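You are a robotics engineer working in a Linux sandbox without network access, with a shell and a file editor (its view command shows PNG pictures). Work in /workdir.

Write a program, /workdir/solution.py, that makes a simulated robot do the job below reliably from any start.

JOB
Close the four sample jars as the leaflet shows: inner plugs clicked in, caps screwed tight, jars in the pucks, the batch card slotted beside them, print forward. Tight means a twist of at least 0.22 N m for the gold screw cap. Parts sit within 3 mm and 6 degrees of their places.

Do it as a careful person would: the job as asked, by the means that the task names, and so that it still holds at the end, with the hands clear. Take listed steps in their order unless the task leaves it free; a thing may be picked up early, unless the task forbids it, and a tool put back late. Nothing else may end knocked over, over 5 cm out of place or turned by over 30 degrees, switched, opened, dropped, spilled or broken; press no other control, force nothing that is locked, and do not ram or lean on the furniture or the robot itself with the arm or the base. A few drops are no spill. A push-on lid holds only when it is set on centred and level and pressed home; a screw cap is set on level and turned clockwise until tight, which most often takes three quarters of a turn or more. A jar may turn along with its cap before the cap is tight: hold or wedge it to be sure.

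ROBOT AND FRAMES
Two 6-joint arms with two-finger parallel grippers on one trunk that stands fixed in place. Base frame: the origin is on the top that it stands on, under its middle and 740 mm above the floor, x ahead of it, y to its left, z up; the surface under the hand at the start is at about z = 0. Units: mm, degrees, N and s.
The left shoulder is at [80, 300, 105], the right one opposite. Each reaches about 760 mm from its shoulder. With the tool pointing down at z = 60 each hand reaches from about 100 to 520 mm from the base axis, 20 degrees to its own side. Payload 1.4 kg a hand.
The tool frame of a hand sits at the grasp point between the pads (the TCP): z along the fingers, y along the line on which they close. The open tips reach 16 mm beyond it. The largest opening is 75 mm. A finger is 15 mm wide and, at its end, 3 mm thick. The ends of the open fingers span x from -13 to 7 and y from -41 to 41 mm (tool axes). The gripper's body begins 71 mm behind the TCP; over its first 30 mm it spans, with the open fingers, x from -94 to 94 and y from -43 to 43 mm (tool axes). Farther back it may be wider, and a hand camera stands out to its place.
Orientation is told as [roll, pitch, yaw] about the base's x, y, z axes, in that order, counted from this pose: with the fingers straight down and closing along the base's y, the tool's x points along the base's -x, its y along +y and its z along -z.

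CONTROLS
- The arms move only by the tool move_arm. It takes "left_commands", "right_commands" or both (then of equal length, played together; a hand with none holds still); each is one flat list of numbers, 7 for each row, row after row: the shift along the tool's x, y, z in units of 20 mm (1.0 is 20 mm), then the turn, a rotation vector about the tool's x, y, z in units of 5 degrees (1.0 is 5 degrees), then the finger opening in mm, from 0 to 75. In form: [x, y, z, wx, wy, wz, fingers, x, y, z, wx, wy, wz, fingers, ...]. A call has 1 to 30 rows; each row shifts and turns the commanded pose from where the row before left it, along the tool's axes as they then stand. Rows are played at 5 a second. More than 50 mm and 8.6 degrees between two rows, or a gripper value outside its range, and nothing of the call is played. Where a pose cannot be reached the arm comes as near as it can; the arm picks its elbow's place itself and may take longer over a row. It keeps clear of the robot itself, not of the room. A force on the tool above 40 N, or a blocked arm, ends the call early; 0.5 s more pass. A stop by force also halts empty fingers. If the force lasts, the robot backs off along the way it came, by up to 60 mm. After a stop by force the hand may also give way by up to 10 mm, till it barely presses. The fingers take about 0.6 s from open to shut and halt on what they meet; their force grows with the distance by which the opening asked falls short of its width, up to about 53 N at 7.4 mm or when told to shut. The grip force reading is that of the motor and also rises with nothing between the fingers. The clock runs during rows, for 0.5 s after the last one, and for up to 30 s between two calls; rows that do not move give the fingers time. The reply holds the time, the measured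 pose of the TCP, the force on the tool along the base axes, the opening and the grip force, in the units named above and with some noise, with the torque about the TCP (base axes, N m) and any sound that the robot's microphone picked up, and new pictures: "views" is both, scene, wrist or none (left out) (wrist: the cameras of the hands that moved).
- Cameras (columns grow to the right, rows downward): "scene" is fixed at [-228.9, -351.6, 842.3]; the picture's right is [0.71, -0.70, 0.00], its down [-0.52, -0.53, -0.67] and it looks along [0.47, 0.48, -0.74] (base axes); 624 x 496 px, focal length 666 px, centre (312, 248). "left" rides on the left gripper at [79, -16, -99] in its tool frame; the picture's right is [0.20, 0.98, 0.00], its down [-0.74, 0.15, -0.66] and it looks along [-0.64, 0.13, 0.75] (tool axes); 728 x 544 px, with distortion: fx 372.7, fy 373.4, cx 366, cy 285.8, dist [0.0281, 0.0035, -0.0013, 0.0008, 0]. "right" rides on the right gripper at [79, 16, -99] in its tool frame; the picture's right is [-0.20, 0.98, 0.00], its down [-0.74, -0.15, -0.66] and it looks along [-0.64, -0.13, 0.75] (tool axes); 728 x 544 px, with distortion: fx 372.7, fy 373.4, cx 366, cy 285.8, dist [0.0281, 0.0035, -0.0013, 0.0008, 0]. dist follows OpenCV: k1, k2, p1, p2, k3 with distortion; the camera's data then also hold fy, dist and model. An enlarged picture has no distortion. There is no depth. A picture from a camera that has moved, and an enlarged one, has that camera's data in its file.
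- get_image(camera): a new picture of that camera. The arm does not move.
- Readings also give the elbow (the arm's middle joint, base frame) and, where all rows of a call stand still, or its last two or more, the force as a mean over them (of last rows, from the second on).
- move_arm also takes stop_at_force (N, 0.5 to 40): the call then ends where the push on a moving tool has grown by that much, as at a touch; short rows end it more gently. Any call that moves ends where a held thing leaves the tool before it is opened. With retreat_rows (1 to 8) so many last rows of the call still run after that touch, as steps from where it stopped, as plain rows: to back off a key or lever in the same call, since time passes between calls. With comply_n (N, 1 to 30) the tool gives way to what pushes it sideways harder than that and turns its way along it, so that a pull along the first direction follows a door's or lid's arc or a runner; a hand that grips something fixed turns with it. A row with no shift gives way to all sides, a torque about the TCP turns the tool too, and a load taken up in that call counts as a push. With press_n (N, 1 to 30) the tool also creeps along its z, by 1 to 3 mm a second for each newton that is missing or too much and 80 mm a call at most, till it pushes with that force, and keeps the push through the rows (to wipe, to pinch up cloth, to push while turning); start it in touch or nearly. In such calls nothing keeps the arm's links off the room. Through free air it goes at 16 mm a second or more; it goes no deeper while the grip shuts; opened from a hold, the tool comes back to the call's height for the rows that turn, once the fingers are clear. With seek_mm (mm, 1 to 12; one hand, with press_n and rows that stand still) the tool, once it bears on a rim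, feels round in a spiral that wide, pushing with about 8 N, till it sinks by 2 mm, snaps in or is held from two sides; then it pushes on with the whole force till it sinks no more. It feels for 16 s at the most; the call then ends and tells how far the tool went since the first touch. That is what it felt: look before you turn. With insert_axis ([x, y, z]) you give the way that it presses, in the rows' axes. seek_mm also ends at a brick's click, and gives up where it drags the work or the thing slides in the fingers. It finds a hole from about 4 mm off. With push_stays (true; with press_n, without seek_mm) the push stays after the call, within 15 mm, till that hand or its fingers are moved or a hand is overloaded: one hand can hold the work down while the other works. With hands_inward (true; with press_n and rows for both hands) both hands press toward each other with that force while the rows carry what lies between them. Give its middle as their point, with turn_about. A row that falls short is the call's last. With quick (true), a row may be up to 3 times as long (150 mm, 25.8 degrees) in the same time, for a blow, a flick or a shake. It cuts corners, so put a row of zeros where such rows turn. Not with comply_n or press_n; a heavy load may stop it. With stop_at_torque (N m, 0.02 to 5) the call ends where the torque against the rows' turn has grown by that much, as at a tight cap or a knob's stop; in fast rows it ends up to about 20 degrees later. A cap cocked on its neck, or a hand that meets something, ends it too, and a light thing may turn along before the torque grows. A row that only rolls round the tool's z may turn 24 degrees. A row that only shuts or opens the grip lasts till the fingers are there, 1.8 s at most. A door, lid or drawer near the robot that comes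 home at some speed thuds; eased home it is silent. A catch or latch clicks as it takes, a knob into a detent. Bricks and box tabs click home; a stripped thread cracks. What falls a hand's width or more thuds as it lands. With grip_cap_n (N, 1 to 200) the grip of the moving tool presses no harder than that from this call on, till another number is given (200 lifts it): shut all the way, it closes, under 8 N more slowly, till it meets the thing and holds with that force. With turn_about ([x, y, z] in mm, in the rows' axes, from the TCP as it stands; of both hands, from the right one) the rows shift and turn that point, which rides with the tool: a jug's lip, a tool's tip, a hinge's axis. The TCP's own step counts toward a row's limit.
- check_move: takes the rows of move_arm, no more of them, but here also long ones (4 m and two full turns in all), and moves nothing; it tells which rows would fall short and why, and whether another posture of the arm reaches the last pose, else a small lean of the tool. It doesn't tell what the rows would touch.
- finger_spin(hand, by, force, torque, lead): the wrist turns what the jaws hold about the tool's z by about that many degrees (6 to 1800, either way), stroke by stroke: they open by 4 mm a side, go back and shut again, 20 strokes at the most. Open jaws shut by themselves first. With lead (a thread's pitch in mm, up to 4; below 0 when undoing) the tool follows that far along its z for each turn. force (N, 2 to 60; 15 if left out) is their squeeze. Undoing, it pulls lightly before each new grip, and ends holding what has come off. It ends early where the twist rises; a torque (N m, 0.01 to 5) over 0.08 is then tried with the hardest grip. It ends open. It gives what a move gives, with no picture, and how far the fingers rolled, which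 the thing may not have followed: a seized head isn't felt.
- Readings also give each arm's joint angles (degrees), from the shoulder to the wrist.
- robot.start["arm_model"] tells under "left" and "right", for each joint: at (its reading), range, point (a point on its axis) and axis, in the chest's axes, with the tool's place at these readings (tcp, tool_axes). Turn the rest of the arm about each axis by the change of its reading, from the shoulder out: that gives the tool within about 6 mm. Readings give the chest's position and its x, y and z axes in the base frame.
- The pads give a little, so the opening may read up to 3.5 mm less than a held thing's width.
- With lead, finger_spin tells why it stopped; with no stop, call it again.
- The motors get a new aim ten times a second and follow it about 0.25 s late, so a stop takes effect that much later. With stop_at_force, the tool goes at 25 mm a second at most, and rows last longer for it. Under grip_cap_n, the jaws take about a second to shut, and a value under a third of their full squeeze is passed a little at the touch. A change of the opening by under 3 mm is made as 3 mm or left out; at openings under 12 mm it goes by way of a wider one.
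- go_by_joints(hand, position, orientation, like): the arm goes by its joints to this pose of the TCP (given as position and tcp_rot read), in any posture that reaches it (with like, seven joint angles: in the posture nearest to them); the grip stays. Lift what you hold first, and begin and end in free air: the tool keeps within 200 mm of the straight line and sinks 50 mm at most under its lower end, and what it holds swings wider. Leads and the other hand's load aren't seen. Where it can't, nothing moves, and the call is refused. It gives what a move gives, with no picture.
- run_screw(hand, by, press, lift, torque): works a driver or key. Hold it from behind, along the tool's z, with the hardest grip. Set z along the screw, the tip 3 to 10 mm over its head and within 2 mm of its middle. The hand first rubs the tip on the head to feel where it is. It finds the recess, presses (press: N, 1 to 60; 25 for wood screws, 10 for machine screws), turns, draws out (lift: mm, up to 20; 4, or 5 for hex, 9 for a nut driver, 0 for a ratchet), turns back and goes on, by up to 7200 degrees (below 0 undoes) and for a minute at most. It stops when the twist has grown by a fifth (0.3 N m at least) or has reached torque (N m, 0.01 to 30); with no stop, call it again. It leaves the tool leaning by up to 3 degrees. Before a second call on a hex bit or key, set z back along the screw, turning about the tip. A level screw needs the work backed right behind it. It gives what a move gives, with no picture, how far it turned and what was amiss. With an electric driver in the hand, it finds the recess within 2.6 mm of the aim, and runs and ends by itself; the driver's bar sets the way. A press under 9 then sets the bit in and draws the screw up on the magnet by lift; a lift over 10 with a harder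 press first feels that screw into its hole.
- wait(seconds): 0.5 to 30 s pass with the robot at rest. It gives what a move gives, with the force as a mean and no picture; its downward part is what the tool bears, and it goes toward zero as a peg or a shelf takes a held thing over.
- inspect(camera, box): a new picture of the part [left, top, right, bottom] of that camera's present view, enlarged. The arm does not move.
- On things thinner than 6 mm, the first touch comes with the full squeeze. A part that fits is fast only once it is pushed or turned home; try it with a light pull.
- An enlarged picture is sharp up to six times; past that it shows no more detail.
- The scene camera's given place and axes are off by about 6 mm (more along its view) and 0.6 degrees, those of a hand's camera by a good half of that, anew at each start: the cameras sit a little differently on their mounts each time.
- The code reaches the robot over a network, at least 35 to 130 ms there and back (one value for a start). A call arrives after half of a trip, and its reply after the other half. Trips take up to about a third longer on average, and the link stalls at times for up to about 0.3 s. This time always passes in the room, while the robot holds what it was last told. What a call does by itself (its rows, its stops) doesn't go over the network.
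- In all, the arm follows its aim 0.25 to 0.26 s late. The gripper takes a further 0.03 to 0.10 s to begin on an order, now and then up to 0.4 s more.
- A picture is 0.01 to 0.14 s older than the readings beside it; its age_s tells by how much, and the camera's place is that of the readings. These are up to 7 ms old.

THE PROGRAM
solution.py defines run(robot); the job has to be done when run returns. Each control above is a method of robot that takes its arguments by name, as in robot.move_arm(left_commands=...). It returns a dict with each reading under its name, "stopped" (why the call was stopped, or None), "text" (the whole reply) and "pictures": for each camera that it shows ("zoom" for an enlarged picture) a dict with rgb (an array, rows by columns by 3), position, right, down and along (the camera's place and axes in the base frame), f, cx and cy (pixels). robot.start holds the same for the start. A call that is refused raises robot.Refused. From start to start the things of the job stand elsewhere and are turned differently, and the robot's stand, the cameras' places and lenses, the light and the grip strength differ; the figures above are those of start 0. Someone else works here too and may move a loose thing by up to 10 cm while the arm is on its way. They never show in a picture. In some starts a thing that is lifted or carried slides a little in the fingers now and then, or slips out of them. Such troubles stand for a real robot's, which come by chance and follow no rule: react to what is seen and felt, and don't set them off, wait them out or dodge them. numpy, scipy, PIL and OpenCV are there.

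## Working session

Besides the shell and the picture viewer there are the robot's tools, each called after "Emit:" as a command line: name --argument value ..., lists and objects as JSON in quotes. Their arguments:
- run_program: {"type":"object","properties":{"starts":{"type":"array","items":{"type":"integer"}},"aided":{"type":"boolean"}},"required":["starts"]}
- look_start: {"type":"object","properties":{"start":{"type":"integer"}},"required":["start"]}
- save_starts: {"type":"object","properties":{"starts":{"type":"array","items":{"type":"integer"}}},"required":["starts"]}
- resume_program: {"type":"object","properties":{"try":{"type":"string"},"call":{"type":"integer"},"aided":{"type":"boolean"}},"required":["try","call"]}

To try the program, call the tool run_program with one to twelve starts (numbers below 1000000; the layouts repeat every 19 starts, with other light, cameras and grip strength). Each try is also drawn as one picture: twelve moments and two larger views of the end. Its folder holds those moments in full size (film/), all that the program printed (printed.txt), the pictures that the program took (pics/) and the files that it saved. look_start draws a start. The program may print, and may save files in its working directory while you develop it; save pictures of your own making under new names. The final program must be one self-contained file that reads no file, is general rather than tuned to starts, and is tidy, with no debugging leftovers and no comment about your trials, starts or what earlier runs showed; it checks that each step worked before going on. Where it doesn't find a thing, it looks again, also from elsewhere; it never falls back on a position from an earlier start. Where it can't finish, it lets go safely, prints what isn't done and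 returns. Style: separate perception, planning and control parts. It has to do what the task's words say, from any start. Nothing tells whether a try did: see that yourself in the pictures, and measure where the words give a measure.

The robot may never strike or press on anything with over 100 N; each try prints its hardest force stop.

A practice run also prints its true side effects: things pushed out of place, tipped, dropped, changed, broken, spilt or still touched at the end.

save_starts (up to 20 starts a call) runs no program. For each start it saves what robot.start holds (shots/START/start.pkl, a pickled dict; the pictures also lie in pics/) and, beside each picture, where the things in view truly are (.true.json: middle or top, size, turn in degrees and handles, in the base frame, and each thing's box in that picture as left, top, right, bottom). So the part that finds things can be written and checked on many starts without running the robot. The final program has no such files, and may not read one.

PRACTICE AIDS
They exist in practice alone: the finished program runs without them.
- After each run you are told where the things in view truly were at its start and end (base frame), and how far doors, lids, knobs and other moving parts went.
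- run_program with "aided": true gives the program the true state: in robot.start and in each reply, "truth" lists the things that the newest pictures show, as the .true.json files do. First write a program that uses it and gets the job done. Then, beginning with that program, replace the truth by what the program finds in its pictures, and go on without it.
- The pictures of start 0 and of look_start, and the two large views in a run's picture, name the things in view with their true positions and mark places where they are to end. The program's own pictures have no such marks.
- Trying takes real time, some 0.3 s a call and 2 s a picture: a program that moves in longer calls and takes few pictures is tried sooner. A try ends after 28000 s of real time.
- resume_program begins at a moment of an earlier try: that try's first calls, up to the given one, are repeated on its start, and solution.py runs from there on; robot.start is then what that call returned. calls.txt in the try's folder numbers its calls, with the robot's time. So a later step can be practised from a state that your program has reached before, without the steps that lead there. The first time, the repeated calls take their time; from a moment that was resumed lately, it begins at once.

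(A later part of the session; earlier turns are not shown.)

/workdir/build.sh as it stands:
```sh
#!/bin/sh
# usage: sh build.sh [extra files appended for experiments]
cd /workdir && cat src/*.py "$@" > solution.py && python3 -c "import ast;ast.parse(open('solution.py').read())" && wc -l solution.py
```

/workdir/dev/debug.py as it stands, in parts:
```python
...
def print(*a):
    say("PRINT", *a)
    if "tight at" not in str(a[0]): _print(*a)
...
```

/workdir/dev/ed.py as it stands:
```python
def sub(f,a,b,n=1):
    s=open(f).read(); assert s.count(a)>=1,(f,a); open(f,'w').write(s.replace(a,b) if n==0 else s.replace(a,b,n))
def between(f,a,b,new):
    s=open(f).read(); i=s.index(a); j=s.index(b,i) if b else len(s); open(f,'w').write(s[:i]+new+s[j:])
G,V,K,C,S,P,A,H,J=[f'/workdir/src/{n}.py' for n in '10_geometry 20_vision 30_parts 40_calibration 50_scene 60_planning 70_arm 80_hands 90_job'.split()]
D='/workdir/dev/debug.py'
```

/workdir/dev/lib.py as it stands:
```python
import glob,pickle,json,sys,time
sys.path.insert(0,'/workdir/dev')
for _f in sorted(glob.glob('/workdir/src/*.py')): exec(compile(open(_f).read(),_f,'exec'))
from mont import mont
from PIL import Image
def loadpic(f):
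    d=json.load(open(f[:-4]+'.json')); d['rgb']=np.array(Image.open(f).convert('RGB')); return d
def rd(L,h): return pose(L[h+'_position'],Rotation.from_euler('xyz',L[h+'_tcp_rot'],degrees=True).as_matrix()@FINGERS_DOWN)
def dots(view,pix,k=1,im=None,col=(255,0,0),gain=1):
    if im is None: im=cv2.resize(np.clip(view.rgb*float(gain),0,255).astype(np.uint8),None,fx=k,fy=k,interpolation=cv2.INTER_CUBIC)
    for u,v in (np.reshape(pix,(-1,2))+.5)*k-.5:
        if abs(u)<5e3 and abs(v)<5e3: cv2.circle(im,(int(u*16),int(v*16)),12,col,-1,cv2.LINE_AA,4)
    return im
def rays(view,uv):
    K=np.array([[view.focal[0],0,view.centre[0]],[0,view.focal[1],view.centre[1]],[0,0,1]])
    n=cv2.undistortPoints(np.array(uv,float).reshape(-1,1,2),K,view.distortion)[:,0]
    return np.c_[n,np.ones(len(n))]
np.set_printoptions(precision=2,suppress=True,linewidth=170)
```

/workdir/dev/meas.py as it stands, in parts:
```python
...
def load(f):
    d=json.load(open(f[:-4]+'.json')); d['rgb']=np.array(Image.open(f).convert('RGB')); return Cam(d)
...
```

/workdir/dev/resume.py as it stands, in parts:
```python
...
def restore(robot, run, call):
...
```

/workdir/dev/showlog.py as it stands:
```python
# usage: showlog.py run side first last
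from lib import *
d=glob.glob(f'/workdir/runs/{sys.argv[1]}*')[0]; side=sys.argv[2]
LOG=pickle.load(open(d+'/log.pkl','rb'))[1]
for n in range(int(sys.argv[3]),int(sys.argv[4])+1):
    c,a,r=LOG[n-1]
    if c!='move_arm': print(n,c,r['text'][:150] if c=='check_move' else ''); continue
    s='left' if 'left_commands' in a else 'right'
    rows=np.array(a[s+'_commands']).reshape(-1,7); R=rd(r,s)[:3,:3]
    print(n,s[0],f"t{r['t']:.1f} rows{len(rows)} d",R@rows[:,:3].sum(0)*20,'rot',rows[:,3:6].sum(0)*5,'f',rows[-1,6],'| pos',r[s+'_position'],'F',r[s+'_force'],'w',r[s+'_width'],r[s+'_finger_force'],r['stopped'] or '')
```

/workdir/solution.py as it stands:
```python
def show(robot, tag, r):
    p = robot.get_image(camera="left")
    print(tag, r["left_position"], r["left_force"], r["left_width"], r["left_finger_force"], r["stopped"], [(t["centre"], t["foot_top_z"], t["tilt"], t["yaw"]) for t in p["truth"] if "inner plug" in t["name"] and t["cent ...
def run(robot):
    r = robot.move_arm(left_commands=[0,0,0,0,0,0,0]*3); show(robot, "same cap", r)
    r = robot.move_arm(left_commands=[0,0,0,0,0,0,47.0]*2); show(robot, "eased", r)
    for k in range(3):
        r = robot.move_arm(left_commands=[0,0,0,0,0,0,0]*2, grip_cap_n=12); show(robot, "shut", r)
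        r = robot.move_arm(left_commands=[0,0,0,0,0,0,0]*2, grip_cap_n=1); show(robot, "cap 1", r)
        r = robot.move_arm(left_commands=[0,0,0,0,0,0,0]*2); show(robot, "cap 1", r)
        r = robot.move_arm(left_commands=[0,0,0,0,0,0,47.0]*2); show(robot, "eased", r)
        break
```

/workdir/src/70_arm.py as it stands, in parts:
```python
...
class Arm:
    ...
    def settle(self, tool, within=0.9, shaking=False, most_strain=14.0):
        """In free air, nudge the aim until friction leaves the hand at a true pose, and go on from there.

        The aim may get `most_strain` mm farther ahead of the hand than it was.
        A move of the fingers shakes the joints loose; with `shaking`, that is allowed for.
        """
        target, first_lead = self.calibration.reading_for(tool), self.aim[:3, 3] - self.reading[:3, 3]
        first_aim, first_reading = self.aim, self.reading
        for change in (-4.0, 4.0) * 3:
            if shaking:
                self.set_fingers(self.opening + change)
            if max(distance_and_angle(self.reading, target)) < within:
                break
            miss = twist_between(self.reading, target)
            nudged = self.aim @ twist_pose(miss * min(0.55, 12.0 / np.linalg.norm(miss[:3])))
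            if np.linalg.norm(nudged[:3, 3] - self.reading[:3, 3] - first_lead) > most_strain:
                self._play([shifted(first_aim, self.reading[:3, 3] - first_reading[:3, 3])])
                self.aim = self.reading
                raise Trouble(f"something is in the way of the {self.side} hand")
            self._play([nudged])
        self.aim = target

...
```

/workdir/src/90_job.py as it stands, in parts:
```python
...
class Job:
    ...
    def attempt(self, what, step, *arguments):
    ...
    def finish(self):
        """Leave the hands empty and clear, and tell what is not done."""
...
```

```bash
cd /workdir && python3 - <<'EOF'
import sys; sys.path.insert(0,'/workdir/dev')
from ed import *
sub(A,"miss * min(0.55, 12.0 / np.linalg.norm(miss[:3])))","0.55 * miss / max(1.0, np.linalg.norm(miss[:3]) / 20.0))")
EOF
cat > dev/x_gap.py <<'EOF'
@experiment
def _(robot):
    job = restore(robot, "055_start211", 318)
    job.attempt("the plug of puck 4", job.fit_plug, 3)
    job.finish()
EOF
sh build.sh dev/debug.py dev/resume.py dev/x_gap.py; cat src/60_planning.py
```

```text
2493 solution.py


# =============================================================================
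# Planning: where a hand can be, how it gets there, and which hand does what
# =============================================================================

WIDEST = 75.0
TRAVEL_HEIGHT = 125.0       # of an empty hand
CARRY_HEIGHT = 55.0         # of a carried part's underside
HOVER = 6.0                 # between a part and what it is about to meet
CARD_HOVER = 55.0           # over a grip on the card, where the open fingers are clear of it
LEAST_MARGIN = 3.0          # degrees that the joints keep from their limits
TIP_CORNERS = np.array([[6.0, 0.0, 17.0], [-10.0, 0.0, 17.0]])
BODY_BEGINS = -55.0         # along the tool's z
LEANS = (12, 5, 19, 26, -2, 33, -10, -20, -30, 40)

# Bearing toward the other arm, distance from the arm's foot, height, further turn of the hand, lean.
LOOKOUTS = [(20, 250, 230, 0, 22), (55, 250, 230, 0, 22), (80, 200, 170, 0, 8), (45, 190, 150, 0, 1),
            (0, 190, 150, 70, 1), (-30, 190, 150, 70, 1), (-35, 220, 190, 0, 11), (-15, 250, 230, 0, 22),
            (-20, 190, 150, -70, 1), (-75, 190, 150, 70, 1)]
RESTING = (-45, 200, 170, 0, 10)


def lookout_pose(arm, lookout, aside=0.0):
    inward = -np.sign(arm.foot[1])
    angle, distance, height, further, lean = lookout
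    tool = pose(arm.foot + distance * direction(inward * (angle + aside)) + height * UP,
                hand_rotation(inward * (angle + aside + further), lean))
    return eased(arm, tool)


def viewpoint(arm, target, standoff, further=0.0, least_lean=0.0):
    """A reachable pose from which the fingers point at a target, which their camera then sees freely."""
    heading = bearing(target - arm.foot) + further
    for lean in np.arange(least_lean, 70.0, 2.0):
        rotation = hand_rotation(heading, lean)
        tool = pose(target - standoff * rotation[:, 2], rotation)
        tool = raised(tool, max(0.0, TRAVEL_HEIGHT - tool[2, 3]))
        if arm.margin(tool) > 2 * LEAST_MARGIN:
            return tool
    return None


def rack_viewpoints(arm, scene):
    """Poses from which to search for the rack, the likeliest first."""
    tools = []
    if scene.rack is not None:
        pucks = sorted(apply(scene.rack, PUCKS), key=lambda puck: gap(puck, arm.foot))
        tools += [viewpoint(arm, puck, standoff, least_lean=20.0) for standoff in (210, 160) for puck in pucks[:2]]
    tools += [lookout_pose(arm, lookout, aside) for aside in (0, -15, 15) for lookout in LOOKOUTS[:2]]
    return [tool for tool in tools if tool is not None]


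def leaned_into_reach(arm, tool, axis=None, pivot=None):
    """The pose with the fingertips swung outward by as little as brings it into reach, and that angle."""
    across = np.cross(direction(bearing(tool[:3, 3] - arm.foot)), UP)
    axis = across if axis is None else axis * np.sign(axis @ across)
    for angle in np.arange(0.0, 40.0, 1.5):
        leaned = turned_about(tool, tool[:3, 3] if pivot is None else pivot, angle * axis)
        if arm.margin(leaned) > LEAST_MARGIN:
            return leaned, angle
    return tool, math.inf


def hand_points(opening):
    """Points on the outside of the fingers, the gripper's body and its camera, in the tool's frame."""
    fingers = []
    for z in np.linspace(FINGER_TIP, BODY_BEGINS, 9):
        front = np.interp(-z, [-FINGER_TIP, -BODY_BEGINS], [-11.0, -93.0])
        thickness = np.interp(-z, [-FINGER_TIP, 12.0, -BODY_BEGINS], [3.5, 9.0, 29.0])
        fingers += itertools.product((7.0, front / 2, front), (-opening / 2 - thickness, opening / 2 + thickness), [z])
        fingers += itertools.product([front], (-opening / 2, opening / 2), [z])
    body = itertools.product(np.linspace(-93.0, 10.0, 5), (-43, -21, 0, 21, 43), [BODY_BEGINS])
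    camera = itertools.product((76, 104), (-30, 0, 30), (-86, -120))
    return np.array([*fingers, *body, *camera])


def clearance(points, cylinders):
    """The least distance of points from upright cylinders (x, y, radius, top)."""
    beside = np.linalg.norm(points[:, None, :2] - cylinders[:, :2], axis=2) - cylinders[:, 2]
    return np.maximum(beside, points[:, None, 2] - cylinders[:, 3]).min(initial=math.inf)


def room_from_own_arm(arm, tool):
    """Roughly how far the hand keeps from its own foot and upper arm; the robot has the last word on this."""
    reading, joints, _ = arm.kinematics.chain(arm.calibration.posture_for(tool)[0])
    balls = np.array([[80, -16 * np.sign(arm.foot[1]), -146, 70],
                      [0, -37, 0, 55], [0, 37, 0, 55], [-10, -44, -61, 70], [-10, 44, -61, 70]])
    centres = apply(reading, balls[:, :3])
    from_foot = distances_to_segment(centres, arm.foot, arm.foot + joints[1, 2] * UP) - 8.0
    return (np.minimum(from_foot, distances_to_segment(centres, joints[1], joints[2])) - balls[:, 3]).min()


def eased(arm, tool):
    """A pose in free air, leaned and shifted outward by as little as brings it into reach and off the own arm."""
    outward = direction(bearing(tool[:3, 3] - arm.foot))
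    for shift in np.arange(0.0, 49.0, 8.0):
        result = leaned_into_reach(arm, shifted(tool, shift * outward))[0]
        if room_from_own_arm(arm, result) > 6.0:
            break
    return result


def room_for(arm, tool, points, obstacles):
    """How far the hand keeps from obstacles, the trunk and the other arm, and its body from the table."""
    placed = apply(tool, points)
    columns = [[0.0, 0.0, 60.0, math.inf], [arm.foot[0], -arm.foot[1], 140.0, math.inf]]
    return min(clearance(placed, np.r_[obstacles, columns]), placed[points[:, 2] <= BODY_BEGINS, 2].min() - 3.0)


def route(arm, scene, goal):
    """Poses that lead straight up, across by the joints at a height that clears everything, and down."""
    points, lowest = hand_points(WIDEST), TRAVEL_HEIGHT
    if arm.load:
        points = np.r_[points, apply(arm.load.in_tool, rim_points(arm.load.kind))]
        lowest = CARRY_HEIGHT + goal[2, 3] - lowest_point(arm.load.kind, goal @ arm.load.in_tool)
    ends, obstacles = (arm.tool, goal), scene.obstacles()

    def lifted(tool, height):
        return eased(arm, raised(tool, height - tool[2, 3])) if height > tool[2, 3] + 1 else tool
    for height in np.arange(lowest, lowest + 91.0, 15.0):
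        first, last = (arm.kinematics.solve(lifted(end, height))[0] for end in ends)
        count = max(1, math.ceil(np.abs((last - first) / [3.5, 3.5, 4.5, 7, 7, 7]).max()))
        across = [arm.kinematics.chain(angles)[0] for angles in np.linspace(first, last, count + 1)]
        across = [raised(tool, max(0.0, height - tool[2, 3])) for tool in across]
        if all(clearance(apply(tool, points), obstacles) > 11.0 for tool in across):
            break
    up, down = ([lifted(end, z) for z in np.arange(end[2, 3] + 25.0, height - 10.0, 25.0)] for end in ends)
    return up + [eased(arm, tool) for tool in across] + down[::-1] + [goal]


def grip_in_part(kind, lean):
    """The tool's pose in the frame of an upright part, with the part's axis through the pads."""
    rotation = hand_rotation(0.0, lean)
    lowest = min((rotation @ corner)[2] for corner in TIP_CORNERS)
    return pose([-(rotation @ [-1.0, 0, 12.0])[0], 0.0, kind.tips_at - lowest], rotation)


def fingertip_on(point, rotation):
    """The tool's pose in which the tip of the shut fingers touches a point."""
    return pose(point - rotation @ TIP_CORNERS[0], rotation)


def best_first(ways, most=None):
    return sorted(ways, key=lambda way: -way.merit)[:most]


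@dataclass
class Stance:
    """A hand at a part: the part's pose, turned to suit the hand, and the tool's pose in the part's frame."""
    merit: float
    part: np.ndarray
    grip: np.ndarray

    def tool(self, height=0.0, clockwise=0.0):
        return raised(spun(self.part, -clockwise), height) @ self.grip


def suitability(arm, stance, opening, hover, obstacles, stroke=0.0, least_margin=LEAST_MARGIN):
    """How much reach and room a stance leaves for coming down and for a clockwise stroke; None if too little."""
    tools = [stance.tool(0.0, angle) for angle in np.linspace(0.0, stroke, 1 + math.ceil(stroke / 30.0))]
    margin = min(arm.margin(tool) for tool in [stance.tool(hover), *tools])
    if margin <= least_margin:
        return None
    points = hand_points(opening)
    room = min(room_for(arm, tool, points, obstacles) for tool in tools)
    from_own_arm = min(room_from_own_arm(arm, tool) for tool in tools) - 5.0
    if room <= 1.0 or from_own_arm <= -12.0:
        return None
    return min(room, from_own_arm, 10.0) + 0.5 * min(margin, 8.0)


def stances_at(arm, scene, part, grip, opening, hover, stroke=0.0, least_margin=LEAST_MARGIN):
    """The headings that suit a hand at a round part, the best first."""
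    outward = bearing(part[:3, 3] - arm.foot) - bearing(part[:3, 0]) + stroke / 2
    if max(arm.margin(spun(part, outward + further) @ grip) for further in (-70, 0, 70)) < -20.0:
        return []
    stances, obstacles = [], scene.obstacles(but=part[:3, 3])
    for further in range(-90, 91, 15):
        stance = Stance(0.0, spun(part, outward + further), grip)
        merit = suitability(arm, stance, opening, hover, obstacles, stroke, least_margin)
        if merit is not None:
            stances.append(Stance(merit - 0.03 * abs(further), stance.part, grip))
    return best_first(stances)


def finger_hover(kind):
    """How far over its grip the open hand is clear of a part."""
    return kind.height - kind.tips_at + HOVER


@dataclass
class Transfer:
    """One hand taking a thing to a place; with no place, to wherever it can be stood up."""
    merit: float
    arm: object
    thing: Thing
    stance: Stance
    place: np.ndarray

    def is_like(self, other):
        distance, angle = distance_and_angle(self.stance.tool(), other.stance.tool())
        return self.arm is other.arm and distance < 15.0 and angle < 6.0


def direct_transfers(arm, scene, kind, things, place):
    """The ways in which one arm can take one of some round things to a place."""
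    transfers = []
    stroke = kind.first_turn if scene.on_rack(place[:3, 3]) else 0.0
    for lean in LEANS:
        grip = grip_in_part(kind, lean)
        for target in stances_at(arm, scene, place, grip, kind.grip_opening, kind.entry + 2 * HOVER, stroke)[:1]:
            for thing in things:
                effort = 0.08 * abs(lean - LEANS[0]) + stretch(arm, thing.position, place[:3, 3]) / 3e4
                for source in stances_at(arm, scene, thing.pose, grip, kind.grip_opening, finger_hover(kind))[:3]:
                    transfers.append(Transfer((source.merit + target.merit) / 2 - effort, arm, thing, source, place))
    return transfers


def release(kind, in_tool, lean):
    """The stance over the origin in which a leaning hand, or the part in it, just meets the table.

    Its merit tells how near upright the part will come to rest, and is endlessly low where it would tumble.
    """
    tool, points = pose(rotation=hand_rotation(0.0, lean)), hand_points(kind.grip_opening)
    part, body = tool @ in_tool, apply(tool, points[points[:, 2] <= BODY_BEGINS])
    table = min(lowest_point(kind, part), apply(tool, TIP_CORNERS)[:, 2].min(), body[:, 2].min() - 7.0)
    drop, tilt = lowest_point(kind, part) - table, tilt_of(part)
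    rests_at = 0.0 if tilt < kind.falls_upright else 180.0 if kind is PLUG or tilt > 135.0 else 90.0
    merit = -rests_at - 0.3 * abs(tilt - rests_at) - 0.5 * drop - 0.08 * abs(lean - LEANS[0])
    tumbles = drop >= kind.may_drop or (rests_at > 0.0 and abs(tilt - rests_at) >= 15.0)
    return Stance(-math.inf if tumbles else merit, np.eye(4), shifted(tool, -part[:3, 3] * [1, 1, 0] - table * UP))


def releases(kind, in_tool):
    """The stances for letting go of a held part, those first that leave it nearest to upright."""
    stances = (release(kind, in_tool, lean) for lean in range(-69, 70, 3))
    return best_first(stance for stance in stances if stance.merit > -math.inf)


def righting_transfers(arm, scene, thing):
    """The grips across a fallen part's level diameter from which the hand can turn it toward upright."""
    kind, axis = thing.kind, thing.pose[:3, 2]
    girth = apply(thing.pose, kind.girth_at * UP)
    tips = max(girth[2] - 5.0, lowest_point(kind, thing.pose) - 0.5)
    obstacles, transfers = scene.obstacles(but=thing.position) - [0.0, 0.0, 4.0, 4.0], []
    for lean, heading in itertools.product(range(-48, 49, 6), bearing(axis) + np.arange(0.0, 360.0, 15.0)):
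        upright = pose([girth[0], girth[1], tips - kind.tips_at], turn([0, 0, heading]))
        stance, askew = Stance(0.0, upright, grip_in_part(kind, lean)), abs(axis @ upright[:3, 1])
        merit = suitability(arm, stance, kind.grip_opening, 2 * kind.radius, obstacles) if askew < 0.27 else None
        for way in [] if merit is None else releases(kind, inverse(stance.tool()) @ thing.pose)[:1]:
            merit += way.merit - 60.0 * askew - stretch(arm, girth) / 3e4
            transfers.append(Transfer(merit, arm, thing, stance, None))
    return transfers


def free_spots(scene, kind, cost, but=None):
    """Places on the bare table in front of the rack with room all round, the cheapest first."""
    obstacles = scene.obstacles(but)
    spots = [np.array([x, y, 0.0]) for x in range(170, 400, 20) for y in range(-400, 620, 20)]
    spots = [spot for spot in spots if clearance(spot[None], obstacles) > kind.radius + 30.0
             and not scene.on_rack(spot, kind.radius + 15.0)]
    return [pose(spot) for spot in sorted(spots, key=cost)]


def stances_for_putting_down(arm, scene):
    """Ways to put the held part on the bare table; one that has to lie on its side gets its top toward the arm."""
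    kind, in_tool = arm.load.kind, arm.load.in_tool
    spots = free_spots(scene, kind, lambda spot: stretch(arm, spot) + 10.0 * gap(spot, arm.tool[:3, 3]))
    ways = releases(kind, in_tool)[:6] + [release(kind, in_tool, LEANS[0])]
    for way, spot in itertools.product(ways, spots[:90:3]):
        stances = stances_at(arm, scene, spot, way.grip, kind.grip_opening, 2 * HOVER)
        if tilt_of(way.grip @ in_tool) >= kind.falls_upright:
            stances.sort(key=lambda stance: (stance.tool() @ in_tool)[:3, 2] @ (spot[:3, 3] - arm.foot))
        yield from stances[:1]


def stretch(arm, *points):
    """A measure of how far points lie from where an arm works with ease."""
    return sum((gap(point, arm.foot) - 250.0) ** 2 for point in points)


def round_transfers(arms, scene, kind, place):
    """Ways to get a thing of a kind to a place, the best first.

    Before them come those that stand a fallen one up, after them those to a spot on the way there.
    """
    things = [thing for thing in scene.of_kind(kind) if thing.stands]
    for thing in scene.of_kind(kind):
        if not thing.stands:
            yield from best_first([way for arm in arms for way in righting_transfers(arm, scene, thing)], 6)
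    yield from best_first([way for arm in arms for way in direct_transfers(arm, scene, kind, things, place)], 8)
    taker = min(arms, key=lambda arm: gap(place[:3, 3], arm.foot))
    for arm, thing in sorted(itertools.product(arms, things), key=lambda pair: gap(pair[0].foot, pair[1].position)):
        spots = free_spots(scene, kind, lambda spot: 2 * stretch(arm, spot) + stretch(taker, spot))
        for spot in spots[:24:6]:
            yield from best_first(direct_transfers(arm, scene, kind, [thing], spot), 12)


def card_lean(arm, stance, height, about_underside=False):
    """The pose at a height over a stance at the card, leaning out of the card's plane as reach needs, and that lean."""
    pivot = raised(stance.part, height)[:3, 3] if about_underside else None
    return leaned_into_reach(arm, stance.tool(height), stance.part[:3, 1], pivot)


def card_path(arm, stance, heights, about_underside=False):
    return [card_lean(arm, stance, height, about_underside)[0] for height in heights]


def between_pads(card_in_tool):
    """The card's pose in the tool's frame once the pads have drawn it flat between them."""
    normal = card_in_tool[:3, 0]
    flat = turned_about(card_in_tool, np.zeros(3), np.degrees(np.cross(normal, [0, np.sign(normal[1]), 0])))
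    flat[1, 3] = 0.0
    return flat


def card_transfers(arms, scene, kind, slot):
    """The grips on the card's faces with which one hand reaches both its stand and the slot, the best first."""
    ways, card = [], scene.of_kind(kind)[0]
    around_card, around_slot = scene.obstacles(but=card.position), scene.obstacles(but=slot[:3, 3])
    for arm, heading, lean in itertools.product(arms, (90, -90), range(-20, 61, 10)):
        for along, higher in ((0, 0), (-12, 0), (12, 0), (0, 15)):
            grip = pose([0, along, higher], turn([0, 0, heading])) @ grip_in_part(CARD, lean)
            source, target = Stance(0.0, card.pose, grip), Stance(0.0, slot, grip)
            taken, pick_lean = card_lean(arm, source, 0.0)
            hover_lean = card_lean(arm, source, CARD_HOVER)[1] if pick_lean < 14.0 else math.inf
            slot_lean = card_lean(arm, target, CARD.entry + HOVER, True)[1] if hover_lean < 24.0 else math.inf
            if slot_lean < 10.0:
                room = min(room_for(arm, taken, hand_points(CARD.grip_opening), around_card),
                           room_for(arm, target.tool(), hand_points(16.0), around_slot))
                effort = pick_lean + 0.2 * hover_lean + 2 * slot_lean + 0.05 * (abs(lean - 10) + abs(along) + higher)
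                margin = min(arm.margin(source.tool(CARD_HOVER)), arm.margin(target.tool(CARD.entry + HOVER)))
                merit = min(room, 10.0) + 0.3 * np.clip(margin, 0.0, 8.0) - effort
                ways += [Transfer(merit, arm, card, source, slot)] * bool(room > 2.0)
    return best_first(ways, 24)
```

Emit:
resume_program --try "055_start211" --call 318 --aided true

```text
start 211: the program ran to its end; ended at 613 s after 65 calls; force stops 0; side effects: none; picture: runs/059_start211/film.png
truly, at the start (base frame, mm): sample jar middle [216.0, 106.0, 21.0], turned -51.0 degrees; sample jar middle [311.0, 50.0, 21.0], turned 144.0 degrees; sample jar middle [167.0, -12.0, 21.0], turned 117.0 degrees; sample jar middle [277.0, -41.0, 21.0], turned 13.0 degrees; batch card middle [516.0, -274.0, 47.0], turned -67.0 degrees; white inner plug middle [197.0, 266.0, 24.0], turned -90.0 degrees; gold screw cap middle [132.0, -141.0, 11.0], turned 79.0 degrees; white inner plug middle [197.0, 200.0, 24.0], turned -90.0 degrees; gold screw cap middle [165.0, -323.0, 11.0], turned -157.0 degrees; white inner plug middle [263.0, 266.0, 24.0], turned -90.0 degrees; gold screw cap middle [315.0, -196.0, 11.0], turned -86.0 degrees; white inner plug middle [263.0, 200.0, 24.0], turned -90.0 degrees; gold screw cap middle [214.0, -207.0, 11.0], turned -88.0 degrees; card stand middle [516.0, -274.0, 14.0], turned -67.0 degrees; plug board middle [230.0, 233.0, 10.0], turned -90.0 degrees; leaflet middle [632.0, 48.0, 133.0], turned -81.0 degrees
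truly, at the end (base frame, mm): sample jar middle [421.0, 166.0, 51.0], turned -51.0 degrees; sample jar middle [420.0, -87.0, 51.0], turned 152.0 degrees; sample jar middle [420.0, 82.0, 51.0], turned 127.0 degrees; sample jar middle [420.0, -2.0, 51.0], turned 31.0 degrees; batch card middle [516.0, -274.0, 47.0], turned -67.0 degrees; white inner plug middle [420.0, -2.0, 70.0], turned -147.0 degrees; gold screw cap middle [132.0, -141.0, 11.0], turned 79.0 degrees; white inner plug middle [420.0, 82.0, 70.0], turned -40.0 degrees; gold screw cap middle [165.0, -323.0, 11.0], turned -157.0 degrees; white inner plug middle [420.0, -87.0, 70.0], turned -91.0 degrees; gold screw cap middle [315.0, -196.0, 11.0], turned -86.0 degrees; white inner plug middle [421.0, 166.0, 70.0], turned -84.0 degrees; gold screw cap middle [214.0, -207.0, 11.0], turned -88.0 degrees; plug board middle [230.0, 233.0, 10.0], turned -90.0 degrees; card stand middle [516.0, -274.0, 14.0], turned -67.0 degrees
the plug of puck 4: something is in the way of the left hand
the plug of puck 4: something is in the way of the left hand
```

```bash
cd /workdir && cut -c1-220 runs/059_start211/dev.txt; python3 dev/showlog.py 059_start211 left 1 26 2>&1 | cut -c1-200; python3 - <<'EOF'
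import pickle
LOG=pickle.load(open('/workdir/runs/059_start211/log.pkl','rb'))[1]
for n in range(2,16):
    r=LOG[n][2]
    if 'left_joint angles' in r: print(n+1, r['left_joint angles'], r['left_tcp_rot'])
EOF
```

```text
[516 #318] RESUMED the plug of puck 4
[516 #318] == the plug of puck 4 real 133
[522 #320] PLAN left plug [504.5  44.8   0. ] -> [410.8 -98.7  66.5] merit 5.2 lean 33 grip [-7.4  0.  20.4] heading -75 
[529 #323] PRINT the plug of puck 4: something is in the way of the left hand
[529 #323]   RECOVER
[532 #326] PLAN left plug [504.5  44.8   0. ] -> [410.8 -98.7  66.5] merit 5.1 lean 26 grip [-6.2  0.  20.8] heading -75 
[536 #330] PRINT the plug of puck 4: something is in the way of the left hand
[536 #330]   RECOVER
[538 #331]    * left hand out of reach, approached as far as the arm can: row 1 (row 1: the arm can't take that pose from this posture; short by 0.0 mm and 5.0 degrees)
[538 #332] PLAN left plug [504.5  44.8   0. ] -> [410.8 -98.7  66.5] merit 5.0 lean 40 grip [-8.5  0.  19.8] heading -75 
[543 #337]   confirm plug True 0.92/122 R0.79/138 [504.1  45.    0. ] moved [-0.4  0.2  0. ] dz -0.0 T[509, 61]z[0.0, 7.0]t0y-154
[545 #339]   confirm plug True 0.74/103 r0.57/84 [504.8  45.4   0. ] moved [0.7 0.4 0. ] dz -0.9 T[509, 61]z[0.0, 7.0]t0y-154
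[564 #359]   grip w 42.8 15.4
[564 #359]   tips at 1.0
[571 #365]   held 0.80/96 [-0.1 -0.  -0.2  0.4 -0.9 -0. ] R0.70/130 w 42.8 at [411.4 -97.7  90.7] t1 T[421, -85]z[87.0, 94.0]t0y-92
[572 #367]   held 0.74/89 [-0.2  0.   0.  -0.1 -0.  -0. ] R0.71/135 w 42.8 at [410.8 -99.   84.3] t1 T[421, -87]z[81.0, 88.0]t1y-92
[576 #370]   down [ 0.4 -0.2  2.7 -0.  -0.1  0.1] [-0.4, -0.3, 1.1]
[593 #376]   stand_over plug right lean 12 stroke 0.0 merit 14.0
[593 #377]   seated plug 0.87/121 R0.77/199 [ 0.1 -0.8  0.7 -0.1 -0.5 -0. ] T[420, -87]z[67.0, 74.0]t0y-91
[606 #381]    * heard: snap
[606 #381]   snap at [0.6, 0.1, 0.2] [-0.3, -0.7, 30.9]
[613 #383] END real 224
1 r t522.0 rows27 d [-499.26 -163.76   87.95] rot [17.92  8.04 81.94] f 0.0 | pos [228.6, -427.3, 166.7] F [1.0, -0.4, 0.6] w 0.0 45.0 
2 check_move every row is in reach
3 l t527.7 rows25 d [-318.24 -482.49  -11.34] rot [ 53.81 -21.41 139.89] f 60.0 | pos [529.1, 45.1, 113.4] F [-8.1, 2.7, -4.0] w 60.2 0.1 
4 l t528.5 rows1 d [-9.14  4.37 -4.29] rot [ 2.35  0.45 -1.4 ] f 60.0 | pos [529.8, 45.0, 107.5] F [3.7, -1.9, -0.7] w 60.2 0.2 
5 l t529.4 rows1 d [10.31 -4.69 -1.23] rot [-2.35 -0.45  1.4 ] f 60.0 | pos [525.2, 46.3, 102.5] F [6.5, -2.7, 0.9] w 60.2 0.0 
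6 l t530.6 rows2 d [0. 0. 0.] rot [0. 0. 0.] f 72.2 | pos [524.8, 47.1, 100.8] F [-0.2, -0.6, -0.2] w 72.4 0.1 
7 l t532.0 rows4 d [-2.4   2.01 35.21] rot [-3.49 -0.91  2.08] f 72.2 | pos [527.2, 46.8, 137.2] F [1.7, -1.1, -0.4] w 72.4 0.0 
8 check_move every row is in reach
9 l t534.0 rows5 d [-13.7    3.36 -31.57] rot [ 5.68  7.83 -2.68] f 60.0 | pos [525.9, 44.9, 112.8] F [-10.3, 3.0, -4.5] w 60.2 0.1 
10 l t534.7 rows1 d [-8.31  3.54 -3.85] rot [ 2.19  0.55 -1.01] f 60.0 | pos [525.2, 43.4, 109.8] F [-2.0, -0.7, -3.8] w 60.2 0.1 
11 l t535.5 rows1 d [-7.93  4.36 -2.18] rot [ 1.99  0.49 -0.98] f 60.0 | pos [524.1, 44.8, 107.4] F [-5.1, 1.0, -5.3] w 60.2 0.1 
12 l t536.3 rows1 d [14.83 -8.2   0.84] rot [-4.18 -1.04  1.99] f 60.0 | pos [516.9, 47.6, 98.7] F [-6.4, 2.6, -4.1] w 60.2 0.0 
13 l t538.1 rows2 d [0. 0. 0.] rot [0. 0. 0.] f 72.2 | pos [519.8, 45.9, 98.3] F [-5.0, 2.1, -2.3] w 72.4 0.0 
14 check_move every row is in reach
15 l t540.3 rows7 d [-5.39 18.52  4.74] rot [  2.03 -12.67  -2.51] f 60.0 | pos [486.6, 66.6, 103.6] F [0.3, -0.3, -0.6] w 60.2 0.1 
16 l t541.1 rows1 d [10.1  -4.36  0.12] rot [-0.09  0.02  0.15] f 60.0 | pos [497.0, 62.7, 105.9] F [-4.6, 1.8, -1.8] w 60.2 0.0 
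17 l t541.9 rows1 d [ 7.66 -3.6  -1.19] rot [-0.01  0.04  0.08] f 60.0 | pos [505.5, 60.0, 103.7] F [-3.7, 1.1, -1.1] w 60.2 0.0 
18 l t542.7 rows1 d [ 2.97 -2.14  0.04] rot [0.03 0.04 0.12] f 60.0 | pos [508.3, 57.1, 104.2] F [-3.7, 0.6, -1.7] w 60.2 0.1 
19 get_image 
20 l t544.6 rows4 d [  0.84  -1.56 -63.05] rot [-0.4  -0.25  0.24] f 60.0 | pos [506.6, 55.2, 38.5] F [2.7, -0.4, 3.5] w 60.2 0.1 
21 get_image 
22 l t545.8 rows1 d [2.9  0.22 0.6 ] rot [-0.38  0.09  0.09] f 60.0 | pos [508.8, 56.2, 40.5] F [1.1, -0.6, 0.6] w 60.2 0.0 
23 l t546.5 rows1 d [ 1.7  -0.33 -0.52] rot [-0.14  0.12 -0.08] f 60.0 | pos [509.4, 55.2, 40.9] F [-1.4, 1.3, -0.5] w 60.2 0.0 
24 l t547.3 rows1 d [ 1.37  0.21 -0.73] rot [-0.05  0.09  0.09] f 60.0 | pos [511.1, 54.8, 42.6] F [1.7, -0.4, 0.9] w 60.2 0.0 
25 l t548.1 rows1 d [ 0.43  0.43 -1.68] rot [ 0.1   0.02 -0.14] f 60.0 | pos [511.6, 55.5, 42.0] F [-1.3, 0.9, 1.5] w 60.2 0.0 
26 l t548.9 rows1 d [ 0.16  0.05 -1.35] rot [ 0.08  0.01 -0.1 ] f 60.0 | pos [511.7, 55.2, 42.0] F [-0.1, 0.0, 0.5] w 60.2 0.0 
3 [22.9, 50.6, 0.0, 37.1, 74.7, 57.7, -80.3] [14.8, -33.6, -112.8]
4 [22.9, 51.7, 0.0, 36.4, 75.1, 57.7, -80.3] [13.9, -33.6, -112.3]
5 [23.0, 51.4, 0.0, 37.6, 75.3, 57.7, -80.3] [12.4, -33.5, -111.6]
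6 [22.9, 51.4, 0.0, 37.9, 75.3, 57.7, -80.3] [12.0, -33.5, -111.3]
7 [22.8, 48.2, 0.0, 36.6, 75.4, 57.5, -80.4] [17.4, -33.7, -114.3]
9 [25.2, 50.4, 0.0, 36.4, 75.5, 64.6, -78.5] [14.1, -27.5, -111.2]
10 [25.4, 50.8, 0.0, 36.2, 75.5, 64.7, -78.4] [13.7, -27.4, -111.1]
11 [25.3, 50.9, 0.0, 36.5, 75.7, 64.7, -78.6] [13.1, -27.3, -110.9]
12 [25.4, 50.6, 0.0, 38.6, 76.2, 64.7, -78.5] [10.7, -27.1, -109.8]
13 [25.4, 50.9, 0.0, 38.3, 75.6, 64.7, -78.5] [11.4, -27.1, -110.1]
15 [20.2, 40.2, 0.0, 58.1, 70.4, 50.6, -82.8] [8.7, -40.0, -110.2]
16 [20.2, 43.5, 0.0, 52.0, 72.9, 50.6, -82.9] [9.1, -40.0, -110.5]
```

```bash
cd /workdir && sh build.sh dev/debug.py && rm -rf src_old8 && cp -r src src_old8
```

```text
2463 solution.py
```

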